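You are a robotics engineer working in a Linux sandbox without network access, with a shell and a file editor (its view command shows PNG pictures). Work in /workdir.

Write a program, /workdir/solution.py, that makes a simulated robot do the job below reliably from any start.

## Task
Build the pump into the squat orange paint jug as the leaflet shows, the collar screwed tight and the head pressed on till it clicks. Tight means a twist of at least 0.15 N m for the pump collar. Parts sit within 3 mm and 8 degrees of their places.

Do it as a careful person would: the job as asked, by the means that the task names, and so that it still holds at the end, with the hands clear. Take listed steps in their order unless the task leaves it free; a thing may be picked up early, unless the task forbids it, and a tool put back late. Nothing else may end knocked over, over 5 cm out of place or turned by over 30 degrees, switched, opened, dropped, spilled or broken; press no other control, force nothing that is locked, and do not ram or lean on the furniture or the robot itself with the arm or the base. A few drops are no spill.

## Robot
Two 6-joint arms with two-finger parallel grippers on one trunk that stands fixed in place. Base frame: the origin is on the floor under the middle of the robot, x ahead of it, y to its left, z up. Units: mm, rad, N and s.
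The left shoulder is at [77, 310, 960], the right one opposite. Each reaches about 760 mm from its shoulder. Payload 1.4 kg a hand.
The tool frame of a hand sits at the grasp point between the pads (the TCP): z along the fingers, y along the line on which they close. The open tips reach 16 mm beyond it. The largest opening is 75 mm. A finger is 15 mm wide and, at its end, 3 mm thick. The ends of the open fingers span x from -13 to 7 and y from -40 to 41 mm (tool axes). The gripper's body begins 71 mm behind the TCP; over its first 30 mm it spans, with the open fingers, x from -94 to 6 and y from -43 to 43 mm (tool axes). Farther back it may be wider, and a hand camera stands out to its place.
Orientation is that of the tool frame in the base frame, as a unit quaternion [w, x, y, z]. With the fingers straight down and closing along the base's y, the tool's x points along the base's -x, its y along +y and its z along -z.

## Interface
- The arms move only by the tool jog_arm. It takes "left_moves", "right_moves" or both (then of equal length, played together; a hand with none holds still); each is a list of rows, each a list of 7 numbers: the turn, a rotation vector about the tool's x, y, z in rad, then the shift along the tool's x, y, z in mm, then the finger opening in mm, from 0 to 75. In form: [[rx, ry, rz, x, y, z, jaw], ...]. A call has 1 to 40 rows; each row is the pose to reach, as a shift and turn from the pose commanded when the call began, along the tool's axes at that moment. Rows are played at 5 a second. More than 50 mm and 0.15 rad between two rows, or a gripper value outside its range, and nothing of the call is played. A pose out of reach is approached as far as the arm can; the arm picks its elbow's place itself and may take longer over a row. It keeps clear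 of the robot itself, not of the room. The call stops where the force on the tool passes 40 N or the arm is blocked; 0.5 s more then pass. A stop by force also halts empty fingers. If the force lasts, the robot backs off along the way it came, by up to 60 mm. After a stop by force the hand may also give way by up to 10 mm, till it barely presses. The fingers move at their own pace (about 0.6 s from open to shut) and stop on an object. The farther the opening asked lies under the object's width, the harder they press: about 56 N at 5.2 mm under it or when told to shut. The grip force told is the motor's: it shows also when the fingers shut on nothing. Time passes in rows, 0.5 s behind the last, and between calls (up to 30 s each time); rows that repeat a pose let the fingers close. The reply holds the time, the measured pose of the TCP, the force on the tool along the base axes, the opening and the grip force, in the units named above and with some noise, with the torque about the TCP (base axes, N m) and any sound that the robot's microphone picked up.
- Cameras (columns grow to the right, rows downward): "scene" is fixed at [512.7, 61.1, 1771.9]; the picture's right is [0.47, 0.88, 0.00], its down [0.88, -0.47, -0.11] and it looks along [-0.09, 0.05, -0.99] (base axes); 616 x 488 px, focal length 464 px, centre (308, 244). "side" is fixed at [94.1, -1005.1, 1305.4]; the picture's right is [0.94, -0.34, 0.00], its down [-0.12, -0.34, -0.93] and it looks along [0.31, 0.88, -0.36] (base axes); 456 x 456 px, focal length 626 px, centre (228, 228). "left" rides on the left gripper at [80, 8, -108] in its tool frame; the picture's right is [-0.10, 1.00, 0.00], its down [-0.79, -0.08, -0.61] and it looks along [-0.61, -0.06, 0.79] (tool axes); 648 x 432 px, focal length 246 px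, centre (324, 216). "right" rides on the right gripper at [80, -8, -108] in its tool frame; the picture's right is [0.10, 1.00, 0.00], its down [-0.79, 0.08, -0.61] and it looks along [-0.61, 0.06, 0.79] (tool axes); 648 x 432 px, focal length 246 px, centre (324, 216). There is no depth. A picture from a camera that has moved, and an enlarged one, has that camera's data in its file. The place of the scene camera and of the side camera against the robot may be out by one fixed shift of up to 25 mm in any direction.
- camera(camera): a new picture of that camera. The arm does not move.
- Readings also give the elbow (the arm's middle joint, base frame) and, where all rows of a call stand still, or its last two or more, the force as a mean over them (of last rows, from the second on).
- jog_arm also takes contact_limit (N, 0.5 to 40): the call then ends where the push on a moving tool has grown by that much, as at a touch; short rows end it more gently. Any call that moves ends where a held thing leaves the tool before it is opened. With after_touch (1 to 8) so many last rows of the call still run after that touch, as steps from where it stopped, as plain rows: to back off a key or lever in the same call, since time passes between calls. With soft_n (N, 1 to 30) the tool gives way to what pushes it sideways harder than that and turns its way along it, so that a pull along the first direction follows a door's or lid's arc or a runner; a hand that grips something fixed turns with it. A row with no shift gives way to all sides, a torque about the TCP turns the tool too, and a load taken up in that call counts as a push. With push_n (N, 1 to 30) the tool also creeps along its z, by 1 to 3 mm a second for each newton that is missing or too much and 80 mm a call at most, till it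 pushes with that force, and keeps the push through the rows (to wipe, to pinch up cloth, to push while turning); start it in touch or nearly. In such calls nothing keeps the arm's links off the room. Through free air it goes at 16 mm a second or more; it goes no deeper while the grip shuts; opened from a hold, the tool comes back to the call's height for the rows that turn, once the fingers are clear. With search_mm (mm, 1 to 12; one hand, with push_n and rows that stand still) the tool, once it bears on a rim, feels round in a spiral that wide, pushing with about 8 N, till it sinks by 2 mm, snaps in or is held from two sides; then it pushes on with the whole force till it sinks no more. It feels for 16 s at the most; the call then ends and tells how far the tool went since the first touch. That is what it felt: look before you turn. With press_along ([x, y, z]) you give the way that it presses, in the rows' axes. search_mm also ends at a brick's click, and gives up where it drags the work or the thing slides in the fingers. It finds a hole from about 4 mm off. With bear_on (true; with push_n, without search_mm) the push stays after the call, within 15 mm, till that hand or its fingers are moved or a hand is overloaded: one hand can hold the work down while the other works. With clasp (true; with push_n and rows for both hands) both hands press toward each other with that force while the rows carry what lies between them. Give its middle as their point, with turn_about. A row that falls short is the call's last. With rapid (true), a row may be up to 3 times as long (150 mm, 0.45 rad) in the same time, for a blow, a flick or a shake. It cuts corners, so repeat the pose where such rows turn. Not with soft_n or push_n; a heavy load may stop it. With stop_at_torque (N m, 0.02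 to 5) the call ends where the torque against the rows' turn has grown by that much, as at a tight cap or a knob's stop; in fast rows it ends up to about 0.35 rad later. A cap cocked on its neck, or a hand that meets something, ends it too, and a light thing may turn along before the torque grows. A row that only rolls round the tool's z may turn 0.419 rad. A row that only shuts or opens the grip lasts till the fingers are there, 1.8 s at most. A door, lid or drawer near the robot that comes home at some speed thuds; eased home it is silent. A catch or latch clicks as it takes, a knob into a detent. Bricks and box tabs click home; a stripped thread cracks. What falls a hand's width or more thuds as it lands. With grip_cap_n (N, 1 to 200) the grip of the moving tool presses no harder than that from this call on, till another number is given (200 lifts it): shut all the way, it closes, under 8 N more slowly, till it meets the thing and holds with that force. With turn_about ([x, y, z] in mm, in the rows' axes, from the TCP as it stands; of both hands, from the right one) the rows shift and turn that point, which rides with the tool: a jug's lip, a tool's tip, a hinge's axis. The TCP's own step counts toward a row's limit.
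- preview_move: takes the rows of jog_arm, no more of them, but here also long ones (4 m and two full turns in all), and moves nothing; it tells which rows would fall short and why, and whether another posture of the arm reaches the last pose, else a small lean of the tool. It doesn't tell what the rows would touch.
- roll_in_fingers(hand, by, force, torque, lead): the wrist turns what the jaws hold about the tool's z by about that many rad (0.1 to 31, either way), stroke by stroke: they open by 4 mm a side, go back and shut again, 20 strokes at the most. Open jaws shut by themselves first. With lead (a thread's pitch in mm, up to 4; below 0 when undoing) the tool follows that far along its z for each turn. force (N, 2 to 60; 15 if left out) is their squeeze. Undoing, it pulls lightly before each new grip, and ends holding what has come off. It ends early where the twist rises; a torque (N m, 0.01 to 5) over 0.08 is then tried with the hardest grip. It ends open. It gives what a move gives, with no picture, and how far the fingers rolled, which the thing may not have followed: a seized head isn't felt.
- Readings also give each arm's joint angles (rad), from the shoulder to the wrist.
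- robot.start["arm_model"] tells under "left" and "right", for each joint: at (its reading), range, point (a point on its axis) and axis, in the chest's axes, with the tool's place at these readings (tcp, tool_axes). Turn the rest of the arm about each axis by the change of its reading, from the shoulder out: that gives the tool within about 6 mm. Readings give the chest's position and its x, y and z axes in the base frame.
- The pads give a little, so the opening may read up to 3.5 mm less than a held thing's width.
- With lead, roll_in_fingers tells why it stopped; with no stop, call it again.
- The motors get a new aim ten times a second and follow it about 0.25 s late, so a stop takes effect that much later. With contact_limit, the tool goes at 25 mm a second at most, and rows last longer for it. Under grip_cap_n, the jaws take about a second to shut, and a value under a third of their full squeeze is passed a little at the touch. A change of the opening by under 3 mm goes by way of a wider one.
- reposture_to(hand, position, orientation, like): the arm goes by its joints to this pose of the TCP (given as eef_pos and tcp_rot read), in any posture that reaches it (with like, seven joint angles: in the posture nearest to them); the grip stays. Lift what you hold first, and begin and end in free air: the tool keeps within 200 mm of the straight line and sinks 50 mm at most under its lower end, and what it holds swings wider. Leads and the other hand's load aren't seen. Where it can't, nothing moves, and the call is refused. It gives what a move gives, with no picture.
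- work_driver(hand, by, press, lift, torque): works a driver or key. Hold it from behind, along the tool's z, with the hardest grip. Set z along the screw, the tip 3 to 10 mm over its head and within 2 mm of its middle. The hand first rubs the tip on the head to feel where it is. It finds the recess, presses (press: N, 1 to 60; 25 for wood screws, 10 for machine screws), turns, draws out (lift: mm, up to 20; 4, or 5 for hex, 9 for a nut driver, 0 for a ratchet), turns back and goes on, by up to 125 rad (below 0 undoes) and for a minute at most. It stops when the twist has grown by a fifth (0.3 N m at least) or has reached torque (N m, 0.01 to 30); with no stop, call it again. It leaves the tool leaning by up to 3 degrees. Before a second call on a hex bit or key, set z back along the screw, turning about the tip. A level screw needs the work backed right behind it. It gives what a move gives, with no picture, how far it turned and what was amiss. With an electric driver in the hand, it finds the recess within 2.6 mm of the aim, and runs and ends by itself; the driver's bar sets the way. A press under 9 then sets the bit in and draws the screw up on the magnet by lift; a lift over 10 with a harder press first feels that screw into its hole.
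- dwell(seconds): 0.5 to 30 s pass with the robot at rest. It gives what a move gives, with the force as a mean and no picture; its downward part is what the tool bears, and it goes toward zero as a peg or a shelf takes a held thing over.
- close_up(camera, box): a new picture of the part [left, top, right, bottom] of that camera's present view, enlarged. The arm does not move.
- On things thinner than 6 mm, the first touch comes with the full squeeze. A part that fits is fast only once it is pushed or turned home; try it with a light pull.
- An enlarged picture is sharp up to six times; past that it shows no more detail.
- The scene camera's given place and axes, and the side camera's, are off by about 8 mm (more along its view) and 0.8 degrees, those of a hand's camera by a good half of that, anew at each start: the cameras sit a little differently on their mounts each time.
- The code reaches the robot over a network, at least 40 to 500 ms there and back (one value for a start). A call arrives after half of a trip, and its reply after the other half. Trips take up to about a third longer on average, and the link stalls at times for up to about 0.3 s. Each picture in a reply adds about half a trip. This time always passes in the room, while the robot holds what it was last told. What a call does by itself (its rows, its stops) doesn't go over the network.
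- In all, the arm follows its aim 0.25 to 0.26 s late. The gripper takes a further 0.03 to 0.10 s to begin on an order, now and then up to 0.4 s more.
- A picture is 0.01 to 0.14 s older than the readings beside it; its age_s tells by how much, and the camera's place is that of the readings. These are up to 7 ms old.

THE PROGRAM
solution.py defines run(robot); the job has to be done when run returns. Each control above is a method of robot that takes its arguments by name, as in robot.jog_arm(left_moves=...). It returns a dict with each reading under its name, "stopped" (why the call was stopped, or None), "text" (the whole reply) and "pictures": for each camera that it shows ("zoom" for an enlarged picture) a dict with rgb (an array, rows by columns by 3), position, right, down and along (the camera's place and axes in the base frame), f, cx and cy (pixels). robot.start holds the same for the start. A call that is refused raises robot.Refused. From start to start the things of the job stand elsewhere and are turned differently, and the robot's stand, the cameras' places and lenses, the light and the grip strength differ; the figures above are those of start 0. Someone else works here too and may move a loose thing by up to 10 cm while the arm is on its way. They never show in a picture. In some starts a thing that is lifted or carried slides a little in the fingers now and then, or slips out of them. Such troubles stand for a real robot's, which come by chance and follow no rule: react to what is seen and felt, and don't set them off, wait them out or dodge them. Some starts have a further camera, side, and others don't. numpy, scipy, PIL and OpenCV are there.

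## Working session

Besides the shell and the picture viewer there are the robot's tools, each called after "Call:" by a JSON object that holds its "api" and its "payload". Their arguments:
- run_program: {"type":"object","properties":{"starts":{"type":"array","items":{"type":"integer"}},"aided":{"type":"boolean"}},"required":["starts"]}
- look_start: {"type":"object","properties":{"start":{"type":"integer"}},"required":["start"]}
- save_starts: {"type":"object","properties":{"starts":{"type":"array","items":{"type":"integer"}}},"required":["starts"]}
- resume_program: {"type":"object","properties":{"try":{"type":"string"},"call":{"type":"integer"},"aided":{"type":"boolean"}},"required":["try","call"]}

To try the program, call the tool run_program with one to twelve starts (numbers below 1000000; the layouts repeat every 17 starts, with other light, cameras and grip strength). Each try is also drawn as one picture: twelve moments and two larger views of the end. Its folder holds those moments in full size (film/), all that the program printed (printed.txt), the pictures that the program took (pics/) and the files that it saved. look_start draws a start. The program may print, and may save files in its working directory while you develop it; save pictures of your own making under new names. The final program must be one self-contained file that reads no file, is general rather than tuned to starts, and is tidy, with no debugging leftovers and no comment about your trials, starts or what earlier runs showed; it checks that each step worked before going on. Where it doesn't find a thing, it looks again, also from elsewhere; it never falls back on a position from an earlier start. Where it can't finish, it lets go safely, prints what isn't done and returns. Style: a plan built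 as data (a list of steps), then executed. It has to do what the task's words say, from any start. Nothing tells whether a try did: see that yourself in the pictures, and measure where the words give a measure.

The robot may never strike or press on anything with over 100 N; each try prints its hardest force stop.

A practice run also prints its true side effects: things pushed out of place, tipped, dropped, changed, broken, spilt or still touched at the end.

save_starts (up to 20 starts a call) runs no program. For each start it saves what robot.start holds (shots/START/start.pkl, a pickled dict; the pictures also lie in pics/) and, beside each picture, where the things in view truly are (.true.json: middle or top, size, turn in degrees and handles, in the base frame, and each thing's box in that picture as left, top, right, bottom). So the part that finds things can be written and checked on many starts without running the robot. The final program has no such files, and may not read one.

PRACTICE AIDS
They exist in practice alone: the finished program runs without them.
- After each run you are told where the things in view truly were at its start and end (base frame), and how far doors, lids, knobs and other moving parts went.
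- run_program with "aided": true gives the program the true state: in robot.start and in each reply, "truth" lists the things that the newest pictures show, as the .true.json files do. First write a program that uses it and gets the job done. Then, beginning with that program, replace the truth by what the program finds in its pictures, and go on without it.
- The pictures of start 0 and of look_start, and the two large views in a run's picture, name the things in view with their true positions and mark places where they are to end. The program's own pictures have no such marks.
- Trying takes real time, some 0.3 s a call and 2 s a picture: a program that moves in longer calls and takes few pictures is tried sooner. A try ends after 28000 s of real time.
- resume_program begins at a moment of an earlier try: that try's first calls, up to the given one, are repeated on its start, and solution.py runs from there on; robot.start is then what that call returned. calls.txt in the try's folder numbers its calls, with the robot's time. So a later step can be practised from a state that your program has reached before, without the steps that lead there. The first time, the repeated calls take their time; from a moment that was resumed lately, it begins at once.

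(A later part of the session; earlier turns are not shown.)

Call:
{"api": "run_program", "payload": {"starts": [4033,2010,4101,4118,4135,4152,77001,150003,333338,512345,700019,999983]}}

```text
start 4033: the program ran to its end; ended at 768 s after 380 calls; force stops 0; side effects: none; picture: runs/050_start4033/film.png
truly, at the start (base frame, mm): squat paint jug middle [595.0, -62.0, 807.0], turned -150.0 degrees; pump barrel middle [581.0, 141.0, 820.0], turned -127.0 degrees; valve ball middle [492.0, 114.0, 761.0], turned 143.0 degrees; pump spring middle [536.0, 81.0, 769.0], turned 143.0 degrees; pump piston middle [538.0, 174.0, 787.0], turned 143.0 degrees; dose ring middle [301.0, -88.0, 746.0], turned 142.0 degrees; pump collar middle [372.0, -30.0, 756.0], turned -159.0 degrees; pump head middle [405.0, -137.0, 776.0], turned -28.0 degrees; peg block middle [408.0, -131.0, 758.0], turned -118.0 degrees; drying board middle [540.0, 128.0, 787.0], turned -127.0 degrees
truly, at the end (base frame, mm): squat paint jug middle [592.0, -59.0, 807.0], turned -161.0 degrees; pump barrel middle [592.0, -59.0, 820.0], turned -156.0 degrees; valve ball middle [592.0, -59.0, 821.0], turned -5.0 degrees; pump spring middle [591.0, -59.0, 848.0], turned 100.0 degrees; pump piston middle [591.0, -59.0, 900.0], turned 23.0 degrees; dose ring middle [592.0, -59.0, 900.0], turned 57.0 degrees; pump collar middle [592.0, -59.0, 877.0], turned -20.0 degrees; pump head middle [580.0, -34.0, 936.0], turned -156.0 degrees; peg block middle [409.0, -131.0, 758.0], turned -118.0 degrees; drying board middle [541.0, 128.0, 787.0], turned -127.0 degrees
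HEAD off [ 0.2 -0. ]
HEAD off [-0.4 -0.2]
finished: calls 380 t 768.3 real 877

start 2010: the program ran to its end; ended at 771 s after 393 calls; force stops 0; side effects: none; picture: runs/050_start2010/film.png
truly, at the start (base frame, mm): squat paint jug middle [595.0, -62.0, 807.0], turned -150.0 degrees; pump barrel middle [581.0, 141.0, 820.0], turned -127.0 degrees; valve ball middle [492.0, 114.0, 761.0], turned 143.0 degrees; pump spring middle [536.0, 81.0, 769.0], turned 143.0 degrees; pump piston middle [538.0, 174.0, 787.0], turned 143.0 degrees; dose ring middle [301.0, -88.0, 746.0], turned 142.0 degrees; pump collar middle [372.0, -30.0, 756.0], turned -159.0 degrees; pump head middle [405.0, -137.0, 776.0], turned -28.0 degrees; peg block middle [408.0, -131.0, 758.0], turned -118.0 degrees; drying board middle [540.0, 128.0, 787.0], turned -127.0 degrees
truly, at the end (base frame, mm): squat paint jug middle [592.0, -59.0, 807.0], turned -166.0 degrees; pump barrel middle [593.0, -59.0, 820.0], turned -162.0 degrees; valve ball middle [593.0, -59.0, 821.0], turned 107.0 degrees; pump spring middle [592.0, -59.0, 848.0], turned 90.0 degrees; pump piston middle [592.0, -59.0, 900.0], turned 25.0 degrees; dose ring middle [593.0, -59.0, 900.0], turned 71.0 degrees; pump collar middle [592.0, -59.0, 877.0], turned -25.0 degrees; pump head middle [585.0, -33.0, 936.0], turned -165.0 degrees; peg block middle [409.0, -131.0, 758.0], turned -118.0 degrees; drying board middle [540.0, 128.0, 787.0], turned -127.0 degrees
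HEAD off [-0.  -0.3]
HEAD off [-0.  -0.2]
finished: calls 393 t 770.6 real 905

start 4101: the program ran to its end; ended at 886 s after 442 calls; force stops 0; side effects: none; picture: runs/050_start4101/film.png
truly, at the start (base frame, mm): squat paint jug middle [595.0, -62.0, 807.0], turned -150.0 degrees; pump barrel middle [581.0, 141.0, 820.0], turned -127.0 degrees; valve ball middle [492.0, 114.0, 761.0], turned 143.0 degrees; pump spring middle [536.0, 81.0, 769.0], turned 143.0 degrees; pump piston middle [538.0, 174.0, 787.0], turned 143.0 degrees; dose ring middle [301.0, -88.0, 746.0], turned 142.0 degrees; pump collar middle [372.0, -30.0, 756.0], turned -159.0 degrees; pump head middle [405.0, -137.0, 776.0], turned -28.0 degrees; peg block middle [408.0, -131.0, 758.0], turned -118.0 degrees; drying board middle [540.0, 128.0, 787.0], turned -127.0 degrees
truly, at the end (base frame, mm): squat paint jug middle [594.0, -58.0, 807.0], turned -166.0 degrees; pump barrel middle [593.0, -58.0, 820.0], turned -156.0 degrees; valve ball middle [593.0, -58.0, 821.0], turned 32.0 degrees; pump spring middle [594.0, -58.0, 848.0], turned 99.0 degrees; pump piston middle [593.0, -58.0, 900.0], turned 23.0 degrees; dose ring middle [594.0, -58.0, 900.0], turned 70.0 degrees; pump collar middle [594.0, -58.0, 877.0], turned -25.0 degrees; pump head middle [587.0, -31.0, 936.0], turned -166.0 degrees; peg block middle [408.0, -131.0, 758.0], turned -118.0 degrees; drying board middle [537.0, 129.0, 787.0], turned -126.0 degrees
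TROUBLE call 47 pic 23 Lost('it has lost the barrel')
HEAD off [-0.2 -0.1]
HEAD off [-1.1  0.9]
HEAD off [-0.4  0.2]
HEAD off [-0.8  0.4]
finished: calls 442 t 885.5 real 1021

start 4118: the program ran to its end; ended at 885 s after 462 calls; force stops 0; side effects: none; picture: runs/050_start4118/film.png
truly, at the start (base frame, mm): squat paint jug middle [595.0, -62.0, 807.0], turned -150.0 degrees; pump barrel middle [581.0, 141.0, 820.0], turned -127.0 degrees; valve ball middle [492.0, 114.0, 761.0], turned 143.0 degrees; pump spring middle [536.0, 81.0, 769.0], turned 143.0 degrees; pump piston middle [538.0, 174.0, 787.0], turned 143.0 degrees; dose ring middle [301.0, -88.0, 746.0], turned 142.0 degrees; pump collar middle [372.0, -30.0, 756.0], turned -159.0 degrees; pump head middle [405.0, -137.0, 776.0], turned -28.0 degrees; peg block middle [408.0, -131.0, 758.0], turned -118.0 degrees; drying board middle [540.0, 128.0, 787.0], turned -127.0 degrees
truly, at the end (base frame, mm): squat paint jug middle [592.0, -60.0, 807.0], turned -161.0 degrees; pump barrel middle [592.0, -60.0, 820.0], turned -147.0 degrees; valve ball middle [592.0, -60.0, 821.0], turned 141.0 degrees; pump spring middle [592.0, -60.0, 848.0], turned 115.0 degrees; pump piston middle [593.0, -60.0, 900.0], turned 39.0 degrees; dose ring middle [592.0, -60.0, 900.0], turned 71.0 degrees; pump collar middle [592.0, -60.0, 877.0], turned -21.0 degrees; pump head middle [582.0, -35.0, 937.0], turned -158.0 degrees; peg block middle [407.0, -131.0, 758.0], turned -117.0 degrees; drying board middle [539.0, 129.0, 787.0], turned -127.0 degrees
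HEAD off [ 0.  -0.6]
TROUBLE call 437 pic 156 Lost('it has lost the head')
HEAD off [-0.2  0. ]
finished: calls 462 t 885.1 real 1007

start 4135: the program ran to its end; ended at 805 s after 417 calls; force stops 0; side effects: none; picture: runs/050_start4135/film.png
truly, at the start (base frame, mm): squat paint jug middle [595.0, -62.0, 807.0], turned -150.0 degrees; pump barrel middle [581.0, 141.0, 820.0], turned -127.0 degrees; valve ball middle [492.0, 114.0, 761.0], turned 143.0 degrees; pump spring middle [536.0, 81.0, 769.0], turned 143.0 degrees; pump piston middle [538.0, 174.0, 787.0], turned 143.0 degrees; dose ring middle [301.0, -88.0, 746.0], turned 142.0 degrees; pump collar middle [372.0, -30.0, 756.0], turned -159.0 degrees; pump head middle [405.0, -137.0, 776.0], turned -28.0 degrees; peg block middle [408.0, -131.0, 758.0], turned -118.0 degrees; drying board middle [540.0, 128.0, 787.0], turned -127.0 degrees
truly, at the end (base frame, mm): squat paint jug middle [593.0, -60.0, 807.0], turned -163.0 degrees; pump barrel middle [594.0, -60.0, 820.0], turned -157.0 degrees; valve ball middle [594.0, -60.0, 821.0], turned 112.0 degrees; pump spring middle [593.0, -60.0, 848.0], turned 105.0 degrees; pump piston middle [594.0, -60.0, 900.0], turned 8.0 degrees; dose ring middle [593.0, -60.0, 900.0], turned 70.0 degrees; pump collar middle [593.0, -60.0, 877.0], turned -21.0 degrees; pump head middle [584.0, -35.0, 937.0], turned -159.0 degrees; peg block middle [408.0, -131.0, 758.0], turned -118.0 degrees; drying board middle [538.0, 129.0, 787.0], turned -126.0 degrees
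HEAD off [ 0.4 -0.4]
HEAD off [-1.2  2.1]
HEAD off [0.6 0.4]
HEAD off [0.2 0.2]
finished: calls 417 t 804.4 real 975

start 4152: the program ran to its end; ended at 677 s after 367 calls; force stops 0; side effects: none; picture: runs/050_start4152/film.png
truly, at the start (base frame, mm): squat paint jug middle [595.0, -62.0, 807.0], turned -150.0 degrees; pump barrel middle [581.0, 141.0, 820.0], turned -127.0 degrees; valve ball middle [492.0, 114.0, 761.0], turned 143.0 degrees; pump spring middle [536.0, 81.0, 769.0], turned 143.0 degrees; pump piston middle [538.0, 174.0, 787.0], turned 143.0 degrees; dose ring middle [301.0, -88.0, 746.0], turned 142.0 degrees; pump collar middle [372.0, -30.0, 756.0], turned -159.0 degrees; pump head middle [405.0, -137.0, 776.0], turned -28.0 degrees; peg block middle [408.0, -131.0, 758.0], turned -118.0 degrees
truly, at the end (base frame, mm): squat paint jug middle [594.0, -60.0, 807.0], turned -159.0 degrees; pump barrel middle [594.0, -60.0, 820.0], turned -149.0 degrees; valve ball middle [594.0, -60.0, 821.0], turned 119.0 degrees; pump spring middle [595.0, -61.0, 848.0], turned 107.0 degrees; pump piston middle [594.0, -60.0, 900.0], turned 25.0 degrees; dose ring middle [594.0, -60.0, 900.0], turned 71.0 degrees; pump collar middle [594.0, -60.0, 877.0], turned -8.0 degrees; pump head middle [582.0, -36.0, 937.0], turned -154.0 degrees; peg block middle [408.0, -131.0, 758.0], turned -118.0 degrees; drying board middle [540.0, 128.0, 787.0], turned -127.0 degrees
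HEAD off [ 0.1 -0.3]
HEAD off [ 0.4 -0.2]
finished: calls 367 t 676.8 real 818

start 77001: the program ran to its end; ended at 631 s after 346 calls; force stops 0; side effects: none; picture: runs/050_start77001/film.png
truly, at the start (base frame, mm): squat paint jug middle [538.0, -79.0, 807.0], turned -73.0 degrees; pump barrel middle [578.0, 125.0, 820.0], turned -114.0 degrees; valve ball middle [497.0, 80.0, 761.0], turned 156.0 degrees; pump spring middle [547.0, 57.0, 769.0], turned 156.0 degrees; pump piston middle [528.0, 148.0, 787.0], turned 156.0 degrees; dose ring middle [389.0, -267.0, 746.0], turned 167.0 degrees; pump collar middle [405.0, -188.0, 756.0], turned -80.0 degrees; pump head middle [521.0, -277.0, 776.0], turned 6.0 degrees; peg block middle [521.0, -270.0, 758.0], turned -84.0 degrees; drying board middle [541.0, 104.0, 787.0], turned -114.0 degrees
truly, at the end (base frame, mm): squat paint jug middle [536.0, -79.0, 807.0], turned -79.0 degrees; pump barrel middle [537.0, -79.0, 820.0], turned -145.0 degrees; valve ball middle [537.0, -79.0, 821.0], turned 92.0 degrees; pump spring middle [538.0, -79.0, 848.0], turned 153.0 degrees; pump piston middle [537.0, -79.0, 900.0], turned 119.0 degrees; dose ring middle [537.0, -79.0, 900.0], turned 146.0 degrees; pump collar middle [536.0, -79.0, 877.0], turned 65.0 degrees; pump head middle [511.0, -85.0, 936.0], turned -78.0 degrees; peg block middle [520.0, -270.0, 758.0], turned -84.0 degrees; drying board middle [541.0, 104.0, 787.0], turned -114.0 degrees
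HEAD off [0.2 0.1]
HEAD off [0.2 0.1]
finished: calls 346 t 631.3 real 752

start 150003: the program ran to its end; ended at 784 s after 380 calls; force stops 0; side effects: none; picture: runs/050_start150003/film.png
truly, at the start (base frame, mm): squat paint jug middle [567.0, -79.0, 807.0], turned -56.0 degrees; pump barrel middle [486.0, 187.0, 820.0], turned -85.0 degrees; valve ball middle [438.0, 107.0, 761.0], turned -175.0 degrees; pump spring middle [492.0, 112.0, 769.0], turned -175.0 degrees; pump piston middle [431.0, 182.0, 787.0], turned -175.0 degrees; dose ring middle [487.0, -311.0, 746.0], turned -147.0 degrees; pump collar middle [434.0, -174.0, 756.0], turned -127.0 degrees; pump head middle [573.0, -231.0, 776.0], turned 14.0 degrees; drying board middle [464.0, 150.0, 787.0], turned -85.0 degrees; peg block middle [572.0, -225.0, 758.0], turned -76.0 degrees
truly, at the end (base frame, mm): squat paint jug middle [565.0, -81.0, 807.0], turned -61.0 degrees; pump barrel middle [565.0, -81.0, 820.0], turned -107.0 degrees; valve ball middle [565.0, -81.0, 821.0], turned 164.0 degrees; pump spring middle [565.0, -82.0, 848.0], turned 160.0 degrees; pump piston middle [565.0, -81.0, 900.0], turned 146.0 degrees; dose ring middle [565.0, -81.0, 900.0], turned -126.0 degrees; pump collar middle [565.0, -81.0, 877.0], turned 38.0 degrees; pump head middle [542.0, -96.0, 937.0], turned -58.0 degrees; drying board middle [462.0, 150.0, 787.0], turned -84.0 degrees; peg block middle [570.0, -225.0, 758.0], turned -74.0 degrees
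HEAD off [0.9 0.1]
HEAD off [0.4 0. ]
finished: calls 380 t 783.7 real 892

start 333338: the program ran to its end; ended at 333 s after 182 calls; force stops 0; side effects: pump ball is still touched; picture: runs/050_start333338/film.png
truly, at the start (base frame, mm): squat paint jug middle [601.0, -59.0, 807.0], turned -59.0 degrees; pump barrel middle [483.0, 197.0, 820.0], turned -71.0 degrees; valve ball middle [456.0, 108.0, 761.0], turned -161.0 degrees; pump spring middle [508.0, 126.0, 769.0], turned -161.0 degrees; pump piston middle [431.0, 179.0, 787.0], turned -161.0 degrees; dose ring middle [445.0, -314.0, 746.0], turned 158.0 degrees; pump collar middle [460.0, -72.0, 756.0], turned -90.0 degrees; pump head middle [505.0, -241.0, 776.0], turned -6.0 degrees; drying board middle [471.0, 156.0, 787.0], turned -71.0 degrees; peg block middle [505.0, -234.0, 758.0], turned -96.0 degrees
truly, at the end (base frame, mm): squat paint jug middle [601.0, -59.0, 807.0], turned -59.0 degrees; pump barrel middle [601.0, -59.0, 820.0], turned -80.0 degrees; valve ball middle [305.0, -395.0, 969.0], turned -177.0 degrees; pump spring middle [507.0, 127.0, 769.0], turned -160.0 degrees; pump piston middle [430.0, 178.0, 787.0], turned -160.0 degrees; dose ring middle [445.0, -314.0, 746.0], turned 158.0 degrees; pump collar middle [460.0, -72.0, 756.0], turned -90.0 degrees; pump head middle [505.0, -241.0, 776.0], turned -6.0 degrees; peg block middle [505.0, -234.0, 758.0], turned -96.0 degrees; drying board middle [470.0, 156.0, 787.0], turned -70.0 degrees
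TROUBLE call 71 pic 41 Lost('it has lost the ball')
TROUBLE call 117 pic 97 Trouble('the ball could not be centred')
TROUBLE call 124 pic 103 Lost('it has lost the ball')
TROUBLE call 134 pic 113 Lost('it has lost the ball')
TROUBLE call 141 pic 119 Lost('it has lost the ball')
GAVE UP at put the ball into the barrel Lost('it has lost the ball')
TROUBLE call 151 pic 131 Lost('it has lost the ball')
TROUBLE call 157 pic 137 Lost('it has lost the ball')
TROUBLE call 163 pic 143 Lost('it has lost the ball')
TROUBLE call 169 pic 149 Lost('it has lost the ball')
TROUBLE call 174 pic 155 Lost('it has lost the ball')
withdrew None

start 512345: the program ran to its end; ended at 721 s after 355 calls; force stops 0; side effects: none; picture: runs/050_start512345/film.png
truly, at the start (base frame, mm): squat paint jug middle [560.0, -56.0, 807.0], turned -100.0 degrees; pump barrel middle [560.0, 160.0, 820.0], turned -102.0 degrees; valve ball middle [490.0, 99.0, 761.0], turned 168.0 degrees; pump spring middle [544.0, 87.0, 769.0], turned 168.0 degrees; pump piston middle [506.0, 172.0, 787.0], turned 168.0 degrees; dose ring middle [552.0, -155.0, 746.0], turned 154.0 degrees; pump collar middle [406.0, -193.0, 756.0], turned -109.0 degrees; pump head middle [571.0, -256.0, 776.0], turned -12.0 degrees; peg block middle [572.0, -249.0, 758.0], turned -102.0 degrees; drying board middle [528.0, 131.0, 787.0], turned -102.0 degrees
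truly, at the end (base frame, mm): squat paint jug middle [557.0, -55.0, 807.0], turned -111.0 degrees; pump barrel middle [558.0, -55.0, 820.0], turned -139.0 degrees; valve ball middle [558.0, -55.0, 821.0], turned 158.0 degrees; pump spring middle [558.0, -56.0, 848.0], turned 138.0 degrees; pump piston middle [557.0, -55.0, 900.0], turned 95.0 degrees; dose ring middle [557.0, -55.0, 900.0], turned 154.0 degrees; pump collar middle [557.0, -55.0, 877.0], turned 88.0 degrees; pump head middle [532.0, -45.0, 936.0], turned -111.0 degrees; peg block middle [571.0, -249.0, 758.0], turned -101.0 degrees; drying board middle [527.0, 132.0, 787.0], turned -102.0 degrees
HEAD off [ 0.5 -0.1]
HEAD off [ 0.3 -0. ]
finished: calls 355 t 721.0 real 876

start 700019: the program ran to its end; ended at 684 s after 358 calls; force stops 0; side effects: none; picture: runs/050_start700019/film.png
truly, at the start (base frame, mm): squat paint jug middle [530.0, -43.0, 807.0], turned -74.0 degrees; pump barrel middle [557.0, 209.0, 820.0], turned -86.0 degrees; valve ball middle [507.0, 131.0, 761.0], turned -176.0 degrees; pump spring middle [562.0, 135.0, 769.0], turned -176.0 degrees; pump piston middle [502.0, 205.0, 787.0], turned -176.0 degrees; dose ring middle [475.0, -275.0, 746.0], turned 158.0 degrees; pump collar middle [410.0, -108.0, 756.0], turned -101.0 degrees; pump head middle [555.0, -235.0, 776.0], turned -17.0 degrees; drying board middle [534.0, 173.0, 787.0], turned -86.0 degrees
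truly, at the end (base frame, mm): squat paint jug middle [530.0, -41.0, 807.0], turned -85.0 degrees; pump barrel middle [530.0, -41.0, 820.0], turned -132.0 degrees; valve ball middle [530.0, -41.0, 821.0], turned 153.0 degrees; pump spring middle [530.0, -41.0, 848.0], turned 137.0 degrees; pump piston middle [530.0, -41.0, 900.0], turned 117.0 degrees; dose ring middle [530.0, -41.0, 900.0], turned -174.0 degrees; pump collar middle [530.0, -41.0, 877.0], turned 57.0 degrees; pump head middle [503.0, -43.0, 936.0], turned -85.0 degrees; peg block middle [556.0, -229.0, 758.0], turned -106.0 degrees; drying board middle [533.0, 173.0, 787.0], turned -85.0 degrees
HEAD off [ 0.2 -0.2]
HEAD off [-1.1 -0.2]
finished: calls 358 t 684.3 real 811

start 999983: the program ran to its end; ended at 718 s after 345 calls; force stops 0; side effects: none; picture: runs/050_start999983/film.png
truly, at the start (base frame, mm): squat paint jug middle [555.0, -52.0, 807.0], turned -105.0 degrees; pump barrel middle [532.0, 157.0, 820.0], turned -111.0 degrees; valve ball middle [454.0, 106.0, 761.0], turned 159.0 degrees; pump spring middle [506.0, 87.0, 769.0], turned 159.0 degrees; pump piston middle [481.0, 176.0, 787.0], turned 159.0 degrees; dose ring middle [440.0, -313.0, 746.0], turned 143.0 degrees; pump collar middle [432.0, -140.0, 756.0], turned -95.0 degrees; pump head middle [580.0, -219.0, 776.0], turned -15.0 degrees; peg block middle [582.0, -212.0, 758.0], turned -105.0 degrees; drying board middle [497.0, 133.0, 787.0], turned -111.0 degrees
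truly, at the end (base frame, mm): squat paint jug middle [554.0, -49.0, 807.0], turned -118.0 degrees; pump barrel middle [554.0, -50.0, 820.0], turned -132.0 degrees; valve ball middle [554.0, -50.0, 821.0], turned -41.0 degrees; pump spring middle [555.0, -50.0, 848.0], turned 132.0 degrees; pump piston middle [554.0, -49.0, 900.0], turned 78.0 degrees; dose ring middle [554.0, -49.0, 900.0], turned 172.0 degrees; pump collar middle [554.0, -49.0, 877.0], turned 72.0 degrees; pump head middle [530.0, -37.0, 936.0], turned -118.0 degrees; drying board middle [495.0, 134.0, 787.0], turned -110.0 degrees; peg block middle [582.0, -213.0, 758.0], turned -105.0 degrees
HEAD off [ 0.3 -0.1]
HEAD off [0.1 0.2]
finished: calls 345 t 717.9 real 819
```

```bash
cd /workdir; sed -n '/===== 2/,$p' runs/050_start333338/dev.log | head -90 | cut -c1-200
```

```text
===== 2 put the ball into the barrel
GRIP ball right lean 50 yaw 50
  #48 drive l 34 asked [-295.   453.1   57.9] err [ 0.4 -1.   0.6] F [1.5 0.1 1. ] w 40.8 q3 2.1
  #49 drive r 24 asked [-103.3  263.8 -125.8] err [-2.8 -3.2 -1.5] F [-1.  -1.8  1. ] w 44.1 q3 1.7
p023 #50 right f245 0.2s dtool [ 1.6 -2.6 -3.5] jug:16/0.99 ball:14/0.93 spring:52/0.87 piston:68/0.95 board:295/0.96 rightF:66/0.96 rightF:69/0.98
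  #51 drive r 7 asked [  1.6   5.4 -24.9] err [-3.3 -1.3 -2.2] F [-1.9 -1.8  1.4] w 28.1 q3 1.7
  #52 settle r True calls 2 from [-1.6 -5.5 24.9] left [0.7 1.  1.7] tol 2.0 2.5
p024 #53 right f671 0.3s dtool [-0.4  0.3 -0.2] ball:42/0.89 spring:155/0.88 piston:123/0.94 board:515/0.87 rightF:111/0.91 rightF:122/0.97
  #54 drive r 5 asked [ -0.3  -1.2 -12.3] err [0.8 1.1 0.7] F [-1.1 -1.2  1. ] w 28.1 q3 1.7
  #54 settle r True calls 1 from [ 0.4  1.2 12.4] left [0.9 1.1 0.8] tol 1.5 2.5
p025 #55 right f862 0.2s dtool [-0.5  0.   0.5] ball:53/0.86 spring:121/0.84 piston:73/0.93 board:424/0.87 rightF:148/0.91 rightF:165/0.97
  #56 settle r True calls 1 from [0.5 1.2 6.2] left [ 0.1  0.4 -0.8] tol 1.0 1.0
  #57 jaws r 0 -> 13.1 F [-1.3 -0.8  0.8] grip 9.3
  #58 bear r 10 push 0 asked [ 0.  0. 40.] err [-0.9 -1.7 -5. ] F [ 1.   0.2 -1.7] T10 [ 0.2 -0.2  0. ] w 13.1
p026 #59 right f757 0.3s dtool [ 0.3 -0.3 -0.7] held [-0.4  0.  -0.3  0.   0.  -0. ] ball:46/0.95 spring:237/0.89 piston:191/0.90 board:319/0.93 rightF:143/0.86 rightF:156/0.93
  #60 drive r 23 asked [ 144.7 -160.1  123. ] err [-1.5 -1.8  1.3] F [ 0.6 -0.1  1.1] w 13.1 q3 1.4
p027 #61 right f245 0.2s dtool [-2.4  6.2  3.4] held [-0.9  0.   1.7  0.   0.  -0. ] jug:70/0.97 barrel:129/0.90 ball:14/0.92 rightF:65/0.97 rightF:66/0.97
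  #62 drive l 25 asked [ 226.  -332.3  -34.7] err [-2.6 -2.   1.2] F [-0.5  0.8 -0.1] w 74.3 q3 1.1
p028 #63 left f245 0.2s dtool [-0.2  4.6  4.2] held [-0.2 -0.   0.3 -0.   0.   0. ] jug:85/0.98 barrel:59/0.93 ball:6/0.94 collar:85/0.94 ring:35/0.97 head:44/0.90 block:55/0.98 leftF:64/0.99 leftF:60
p029 #64 left f1294 0.1s dtool [ 0.1 -0.2 -0.1] held [-0.4  0.   0.5 -0.   0.   0. ] jug:144/0.94 barrel:311/0.95 ball:24/0.53 leftF:171/0.90 rightF:81/0.98
p030 #64 left f1294 0.2s dtool [ 0.7  0.2 -0.4] held [ 0.5  0.   0.1  0.   0.  -0. ] jug:144/0.96 barrel:312/0.95 ball:25/0.71 leftF:171/0.90 rightF:81/0.99
p031 #64 left f1294 0.2s dtool [ 1.2 -0.6 -0.7] held [-1.8  0.1  0.6  0.   0.  -0. ] jug:143/0.95 barrel:311/0.95 ball:19/0.59 leftF:171/0.90 rightF:81/1.00
p032 #64 left f1294 0.2s dtool [ 0.1 -0.  -0.1] held [-3.7 -0.1 -8.3 -0.   0.   0. ] jug:144/0.95 barrel:252/0.95 ball:30/0.80 leftF:171/0.91 rightF:81/0.99
  #65 drive r 5 asked [-3.6 -6.7 12.8] err [ 0.4  2.2 -0.8] F [ 3.4  1.  -0.5] w 13.1 q3 1.4
  #69 settle r True calls 5 from [  3.6   6.7 -12.8] left [-0.8  0.2 -0.6] tol 1.0 2.0
p033 #70 left f1473 0.2s dtool [ 0.2  0.1 -0.2] held [ 0.4 -0.   0.2  0.  -0.  -0. ] jug:181/0.95 barrel:332/0.96 ball:54/0.30 leftF:137/0.93 rightF:20/0.98
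p034 #70 left f1473 0.2s dtool [ 0.5  0.3 -0.5] held [-1.5 -0.  -0.9 -0.   0.   0. ] jug:181/0.96 barrel:350/0.96 ball:54/0.21 leftF:137/0.93 rightF:20/0.97
p035 #70 left f1473 0.2s dtool [ 1.2  0.7 -0.8] held [-0.8 -0.1  1.5 -0.  -0.   0. ] jug:181/0.96 barrel:350/0.96 ball:53/0.22 leftF:137/0.93 rightF:17/1.04
p036 #70 left f1473 0.2s dtool [ 0.1 -0.  -0.1] held [ 0.3 -0.  -0.2 -0.   0.   0. ] jug:181/0.95 barrel:347/0.95 ball:18/0.85 leftF:137/0.93 rightF:20/1.01
p037 #71 right f1026 0.2s dtool [ 0.6 -0.2 -1.2] held [ 0.1 -1.9 -0.2 -0.   0.   0. ] jug:150/0.77 barrel:495/0.96 ball:31/0.52
p038 #71 right f1026 0.2s dtool [ 0.1 -0.1 -1.2] held [-2.3 -1.2 -0.5 -0.  -0.   0. ] jug:152/0.89 barrel:470/0.97 ball:29/0.48
p039 #71 right f1026 0.2s dtool [ 0.9  0.3 -1. ] held [ 0.3 -2.1 -5.9 -0.  -0.   0. ] jug:132/0.89 barrel:553/0.97 ball:42/0.54
p040 #71 right f1026 0.2s dtool [ 0.1  0.  -0.1] held [-1.1  0.1  2.7  0.  -0.  -0. ] jug:150/0.77 barrel:491/0.96 ball:79/0.59
TROUBLE call 71 pic 41 Lost('it has lost the ball')
  #72 bear r 8 push 0 asked [ 0.  0. 30.] err [-0.9 -0.5 -2.1] F [-1.2  0.6 -2.5] T10 [ 0.7 -0.3 -0.2] w 13.1
  #73 drive l 25 asked [-223.3  331.6   29.3] err [1.2 1.5 0.7] F [ 2.8 -0.2  0.5] w 74.3 q3 2.0
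  #74 drive r 3 asked [-5.1 -2.6  5.8] err [1.2 0.2 2.3] F [3.1 2.1 1.2] w 13.1 q3 1.3
p041 #75 right f245 0.2s dtool [-0.3 -0.4 -0.7] held [-0.2  1.4 -0.4  0.   0.  -0. ] jug:41/0.94 barrel:121/0.87 ball:17/0.88 rightF:68/0.96 rightF:69/0.97
  #76 drive l 25 asked [ 224.1 -334.8  -34.8] err [ 2.1 -1.3  1.9] F [-5.6  1.5 -1.7] w 74.3 q3 1.1
p042 #77 left f245 0.2s dtool [-0.1  0.7  0.5] held [-0.5  0.   1.6  0.   0.  -0. ] jug:89/0.97 barrel:60/0.95 ball:12/0.30 collar:86/0.96 ring:35/0.97 head:45/0.90 block:55/0.98 leftF:64/0.99 leftF:6
p043 #78 left f1263 0.1s dtool [ 0.2 -0.1 -0.1] held [ 0.  -0.  -0.2 -0.  -0.   0. ] jug:147/0.96 barrel:309/0.91 ball:48/0.16 leftF:168/0.91
p044 #78 left f1263 0.2s dtool [ 0.5  0.2 -0.3] held [ 0.9 -0.  -0.9 -0.  -0.   0. ] jug:146/0.96 barrel:311/0.91 ball:48/0.18 leftF:168/0.91
p045 #78 left f1263 0.2s dtool [ 0.7 -0.7 -0.6] held [-1.   0.   0.6  0.   0.  -0. ] jug:146/0.96 barrel:349/0.91 ball:48/0.17 leftF:168/0.91
p046 #78 left f1263 0.2s dtool [ 0.1 -0.  -0.1] held [ 0.1 -0.   0.8 -0.   0.   0. ] jug:147/0.96 barrel:295/0.91 ball:19/0.84 leftF:168/0.92
  #79 drive r 6 asked [-5.3 -2.6 17.5] err [ 0.  -0.6 -1.3] F [-0.7 -0.3 -1.4] w 13.1 q3 1.3
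  #79 settle r True calls 1 from [  5.6   3.  -17.3] left [ 0.1 -0.1 -1.2] tol 1.0 2.0
p047 #80 left f1473 0.2s dtool [ 0.2 -0.  -0.2] held [ 0. -0. -0. -0. -0.  0.] jug:184/0.95 barrel:337/0.96 ball:54/0.34 leftF:135/0.93
p048 #80 left f1473 0.2s dtool [ 0.2 -0.  -0.5] held [-0.5  0.  -0.8 -0.  -0.   0. ] jug:184/0.95 barrel:354/0.96 ball:54/0.24 leftF:135/0.93
p049 #80 left f1473 0.2s dtool [ 0.5 -0.2 -0.7] held [-0.6 -0.  -0.8 -0.   0.   0. ] jug:184/0.95 barrel:355/0.96 ball:55/0.26 leftF:135/0.93
p050 #80 left f1473 0.2s dtool [ 0.  -0.  -0.1] held [-7.5 -0.1  9.9 -0.   0.   0. ] jug:184/0.95 barrel:317/0.96 ball:31/0.80 leftF:135/0.93
p051 #81 right f1120 0.2s dtool [-0.   0.2  0. ] held [ 1.2 -3.5  0.7 -0.  -0.   0. ] jug:96/0.79 barrel:499/0.96 ball:47/0.47
p052 #81 right f1120 0.2s dtool [ 0.   0.1 -0.3] held [ 3.5 -1.6  0.  -0.  -0.   0. ] jug:102/0.85 barrel:528/0.96 ball:41/0.53
p053 #81 right f1120 0.2s dtool [-0.2  0.2  0. ] held [ 3.6 -1.8 -1.  -0.  -0.   0. ] jug:99/0.87 barrel:551/0.96 ball:50/0.55
p054 #81 right f1120 0.2s dtool [-0. -0.  0.] held [-0.  0.  0.  0.  0. -0.] jug:102/0.86 barrel:548/0.96
  #82 drive r 8 asked [-14.3  -1.1  24.2] err [ 1.2 -2.2 -2.6] F [ 1.3 -0.9 -1.1] w 13.1 q3 1.3
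  #86 settle r True calls 5 from [ 14.2   1.7 -24.1] left [-0.1  0.8 -1.7] tol 1.0 2.0
p055 #87 left f1473 0.2s dtool [ 0.2 -0.1 -0.5] held [15.5  0.1 11.6  0.  -0.  -0. ] jug:184/0.93 barrel:364/0.90 leftF:132/0.94
p056 #88 right f1219 0.2s dtool [ 1.3 -2.6  1.9] held [ 3.  -0.3  1.9 -0.  -0.   0. ] jug:74/0.81 barrel:500/0.97 ball:22/0.26
p057 #88 right f1219 0.2s dtool [ 0.5 -1.1  1.7] held [-5.8 -0.2  2.  -0.   0.   0. ] jug:78/0.85 barrel:495/0.97 ball:39/0.43
p058 #88 right f1219 0.1s dtool [ 0.7 -1.3  0.6] held [ 0.6 -0.2 -1.1 -0.  -0.   0. ] jug:108/0.78 barrel:505/0.97 ball:31/0.28
p059 #88 right f1219 0.1s dtool [-0.1 -0.   0. ] held [-10.2  -0.3  -4.1  -0.   -0.    0. ] jug:74/0.82 barrel:464/0.97 ball:50/0.45
  #89 drive r 7 asked [ 1.3  4.4 24.3] err [ 2.2 -0.5 -1.9] F [-3.1 -1.5 -1.3] w 13.1 q3 1.1
  #90 settle r True calls 2 from [ -0.4  -2.8 -23.9] left [ 0.8 -0.6  1. ] tol 1.0 2.0
p060 #91 left f1473 0.2s dtool [-0.1  0.   0.2] held [ 0.  0.  0.  0. -0. -0.] jug:185/0.94 barrel:359/0.92 ball:55/0.28 leftF:132/0.94
p061 #91 left f1473 0.2s dtool [-0.1  0.2  0.4] held [ 0.5  0.  -1.  -0.  -0.   0. ] jug:185/0.95 barrel:357/0.92 ball:55/0.30 leftF:132/0.94
p062 #91 left f1473 0.2s dtool [-0.3 -0.1  0.4] held [ 1.6  0.  -0.8  0.  -0.  -0. ] jug:184/0.95 barrel:339/0.94 ball:55/0.35 leftF:132/0.94
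p063 #91 left f1473 0.2s dtool [-0.   0.1  0.1] held [ 0.2  0.   0.3  0.  -0.  -0. ] jug:184/0.94 barrel:353/0.92 ball:22/0.81 leftF:132/0.94
p064 #92 right f1205 0.1s dtool [-0.6  0.6 -0.6] held [-1.1 -0.2 -0.1 -0.   0.   0. ] barrel:178/0.99 ball:7/0.17
  #93 drive r 6 asked [-6.3 -2.  17.2] err [-0.2 -0.2 -1. ] F [-0.5 -0.6 -1.4] w 13.1 q3 1.1
  #93 settle r True calls 1 from [  5.6   2.2 -17.3] left [-0.2  0.4 -1. ] tol 1.0 2.0
p065 #94 left f1473 0.2s dtool [-0. -0. -0.] held [-0.   0.   0.1  0.   0.  -0. ] jug:184/0.95 barrel:338/0.96 ball:55/0.30 leftF:136/0.94
p066 #94 left f1473 0.2s dtool [-0.1 -0.1  0.1] held [-0.2  0.   0.   0.   0.  -0. ] jug:184/0.95 barrel:339/0.96 ball:55/0.33 leftF:136/0.94
p067 #94 left f1473 0.2s dtool [ 0.  -0.1 -0. ] held [-0.  -0.  -0.2 -0.   0.   0. ] jug:185/0.95 barrel:334/0.96 ball:55/0.29 leftF:136/0.94
p068 #94 left f1473 0.2s dtool [0. 0. 0.] held [ 0.1  0.   0.3  0.   0.  -0. ] jug:184/0.95 barrel:352/0.95 ball:23/0.72 leftF:136/0.94
p069 #95 right f1253 0.1s dtool [ 0.  -0.3 -0.3] held [-0.2  0.   0.1 -0.   0.   0. ] barrel:57/1.00
  #96 drive r 6 asked [-5.5 -1.8 17.4] err [-1.1 -0.3  3.2] F [-0.4 -1.9 -1.8] w 13.1 q3 1.0
  #97 settle r True calls 2 from [  5.6   2.2 -17.3] left [ 0.3 -0.   1.6] tol 1.0 2.0
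p070 #98 left f1473 0.2s dtool [ 0.  -0.   0.1] held [ 0.1 -0.  -0.1 -0.  -0.   0. ] jug:184/0.95 barrel:353/0.95 ball:55/0.29 leftF:136/0.94
p071 #98 left f1473 0.2s dtool [0.  0.2 0.2] held [ 0.8 -0.  -0.6 -0.  -0.   0. ] jug:184/0.95 barrel:354/0.95 ball:55/0.29 leftF:136/0.94
p072 #98 left f1473 0.2s dtool [-1.5 -2.5  0.1] held [ 6.9  0.1 18.2  0.   0.  -0. ] jug:180/0.95 barrel:349/0.95 ball:16/0.97 leftF:136/0.94
p073 #99 right f1294 0.0s dtool [0. 0. 0.] held [ 0. -0.  0.  0.  0.  0.] 
p074 #99 right f1294 0.0s dtool [0. 0. 0.] held [ 0. -0.  0.  0.  0.  0.] 
p075 #99 right f1294 0.0s dtool [0. 0. 0.] held [ 0. -0.  0.  0.  0.  0.] 
  #100 drive r 7 asked [-10.6  -8.9  22.7] err [-1.   0.2  3.9] F [2.5 1.4 1.6] w 13.1 q3 1.0
  #103 settle r True calls 4 from [  7.8   8.4 -23.6] left [-0.9 -0.2 -2.1] tol 1.0 2.0
p076 #104 left f1473 0.2s dtool [-0.  -0.2 -0.1] held [-0.3  0.  -0.2 -0.  -0.  -0. ] jug:185/0.95 barrel:336/0.96 ball:55/0.31 leftF:132/0.94
p077 #104 left f1473 0.2s dtool [0.2 0.3 0.1] held [ 2.8  0.  -0.1 -0.   0.   0. ] jug:184/0.95 barrel:287/0.95 ball:43/0.37 leftF:132/0.94
p078 #104 left f1473 0.2s dtool [-0.  -0.5 -0.1] held [-0.4  0.1 -1.8  0.  -0.  -0. ] jug:184/0.95 barrel:339/0.96 ball:55/0.33 leftF:132/0.94
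p079 #104 left f1473 0.2s dtool [-0.1 -0.3 -0.1] held [-0.3  0.1  0.   0.  -0.  -0. ] jug:185/0.94 barrel:279/0.95 ball:44/0.69 leftF:132/0.94
p080 #105 right f1360 0.0s dtool [0. 0. 0.] held [ 0. -0.  0.  0.  0.  0.] 
```

```bash
cd /workdir && for r in 4033 4152 4135 2010 4118 150003; do echo $r; sed -n '/===== 10/,$p' runs/050_start$r/dev.log | grep -E -B1 "^LABEL|^STATE" | grep -v '^--' | cut -c1-130; done
```

```text
4033
p131 #364 left f1473 0.2s dtool [ 1.  -1.7  4.8] jug:192/0.92 board:104/0.94 leftF:184/0.92
LABEL -160.2 sd 0.47 None
p137 #379 left f1473 0.2s dtool [ 1.3  1.5 -1.7] jug:192/0.92 board:195/0.95 leftF:164/0.93
LABEL -160.6 sd 0.41 None
STATE head world [590.3 -62.4 923.5] in jug [ -0.3  -0.4 183.1] tilt 0.9 yaw -159 truth None None None None jug None None
4152
p137 #349 left f1473 0.2s dtool [-0.7  0.3  1.1] jug:200/0.93 collar:37/0.95 board:150/0.96 leftF:158/0.91
LABEL -157.9 sd 0.47 None
p143 #366 left f1473 0.2s dtool [ 0.7  0.4 -0.7] jug:200/0.93 collar:36/0.99 board:196/0.97 leftF:146/0.91
LABEL -158.1 sd 0.42 None
STATE head world [592.6 -61.3 922.7] in jug [  0.4  -0.3 183.1] tilt 0.6 yaw -157 truth None None None None jug None None
4135
p132 #363 left f1473 0.2s dtool [ 0.2 -0.1  0.1] jug:187/0.91 collar:82/0.97 ring:6/1.00 board:126/0.94 leftF:183/0.85
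LABEL -162.6 sd 0.45 None
p138 #378 left f1473 0.2s dtool [ 1.3  0.4 -1.7] jug:186/0.92 collar:74/0.98 board:190/0.96 leftF:172/0.84
LABEL -163.0 sd 0.38 None
p145 #400 right f1473 0.2s dtool [-0.9 -1.6 -0.4] jug:212/0.94 collar:70/0.99 board:334/0.96 rightF:140/0.92
LABEL -162.8 sd 0.41 None
p152 #416 right f1473 0.2s dtool [-0.1 -0.2  0.2] jug:212/0.95 collar:72/1.00 board:334/0.96 rightF:140/0.93
LABEL -162.9 sd 0.41 None
STATE head world [592.  -59.4 924.3] in jug [  0.1  -0.  183.5] tilt 0.7 yaw -161 truth None None None None jug None None
2010
p137 #371 left f1050 0.2s dtool [-0.1  0.3 -0. ] jug:170/0.95 collar:150/0.95
LABEL -165.1 sd 0.45 None
p143 #392 left f1473 0.2s dtool [-0.8  1.  -3.2] jug:191/0.90 collar:67/0.93 board:184/0.93 leftF:166/0.79
LABEL -165.8 sd 0.44 None
STATE head world [591.1 -61.  922.8] in jug [  0.2  -0.3 182.8] tilt 1.2 yaw -166 truth None None None None jug None None
4118
p148 #422 scene f3989 0.2s dtool jug:81/0.99 collar:173/0.98 head:26/0.82
LABEL -161.5 sd 0.69 None
p159 #441 left f1473 0.2s dtool [ 0.2  0.3 -0. ] jug:194/0.90 collar:23/1.00 board:185/0.93 leftF:164/0.89
LABEL -160.8 sd 0.40 None
p166 #461 right f1473 0.2s dtool [-1.2 -1.5 -0.2] jug:216/0.93 collar:70/0.97 board:338/0.94 rightF:133/0.88
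LABEL -160.8 sd 0.41 None
STATE head world [591.2 -59.3 923.5] in jug [ -0.5  -0.1 183.5] tilt 0.6 yaw -160 truth None None None None jug None None
150003
p129 #360 left f1054 0.2s dtool [0.1 0.8 0.2] jug:173/0.93 collar:149/1.00 block:78/0.97
LABEL -62.9 sd 0.32 None
p135 #378 left f1054 0.2s dtool [-0.1  0.3  0.3] jug:173/0.93 collar:147/0.99 block:78/0.97
LABEL -62.6 sd 0.31 None
STATE head world [558.7 -96.  926. ] in jug [ -0.4  -0.  182.9] tilt 1.7 yaw -61 truth None None None None jug None None
```

```bash
cd /workdir; cat mont.py | head -20; r=runs/050_start333338; python3 mont.py v/f333338.png 3 520 $r/p026.jpg $r/p029.jpg $r/p030.jpg $r/p032.jpg $r/p033.jpg $r/p037.jpg; ls v/f333338.png
```

```text
import sys
from PIL import Image, ImageDraw
def mont(files, out, cols=3, w=None, labels=None):
    ims=[Image.open(f).convert('RGB') if isinstance(f,str) else Image.fromarray(f) for f in files]
    if w: ims=[i.resize((w,int(i.height*w/i.width)),Image.LANCZOS) for i in ims]
    W=max(i.width for i in ims);H=max(i.height for i in ims)
    rows=(len(ims)+cols-1)//cols
    M=Image.new('RGB',(W*cols,H*rows))
    for k,i in enumerate(ims):
        d=ImageDraw.Draw(i); 
        lab=labels[k] if labels else (files[k][-32:] if isinstance(files[k],str) else str(k))
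        d.text((3,3),lab,fill=(255,255,0))
        M.paste(i,((k%cols)*W,(k//cols)*H))
    M.save(out)
if __name__=='__main__':
    mont(sys.argv[4:],sys.argv[1],int(sys.argv[2]),int(sys.argv[3]) or None)
v/f333338.png
```

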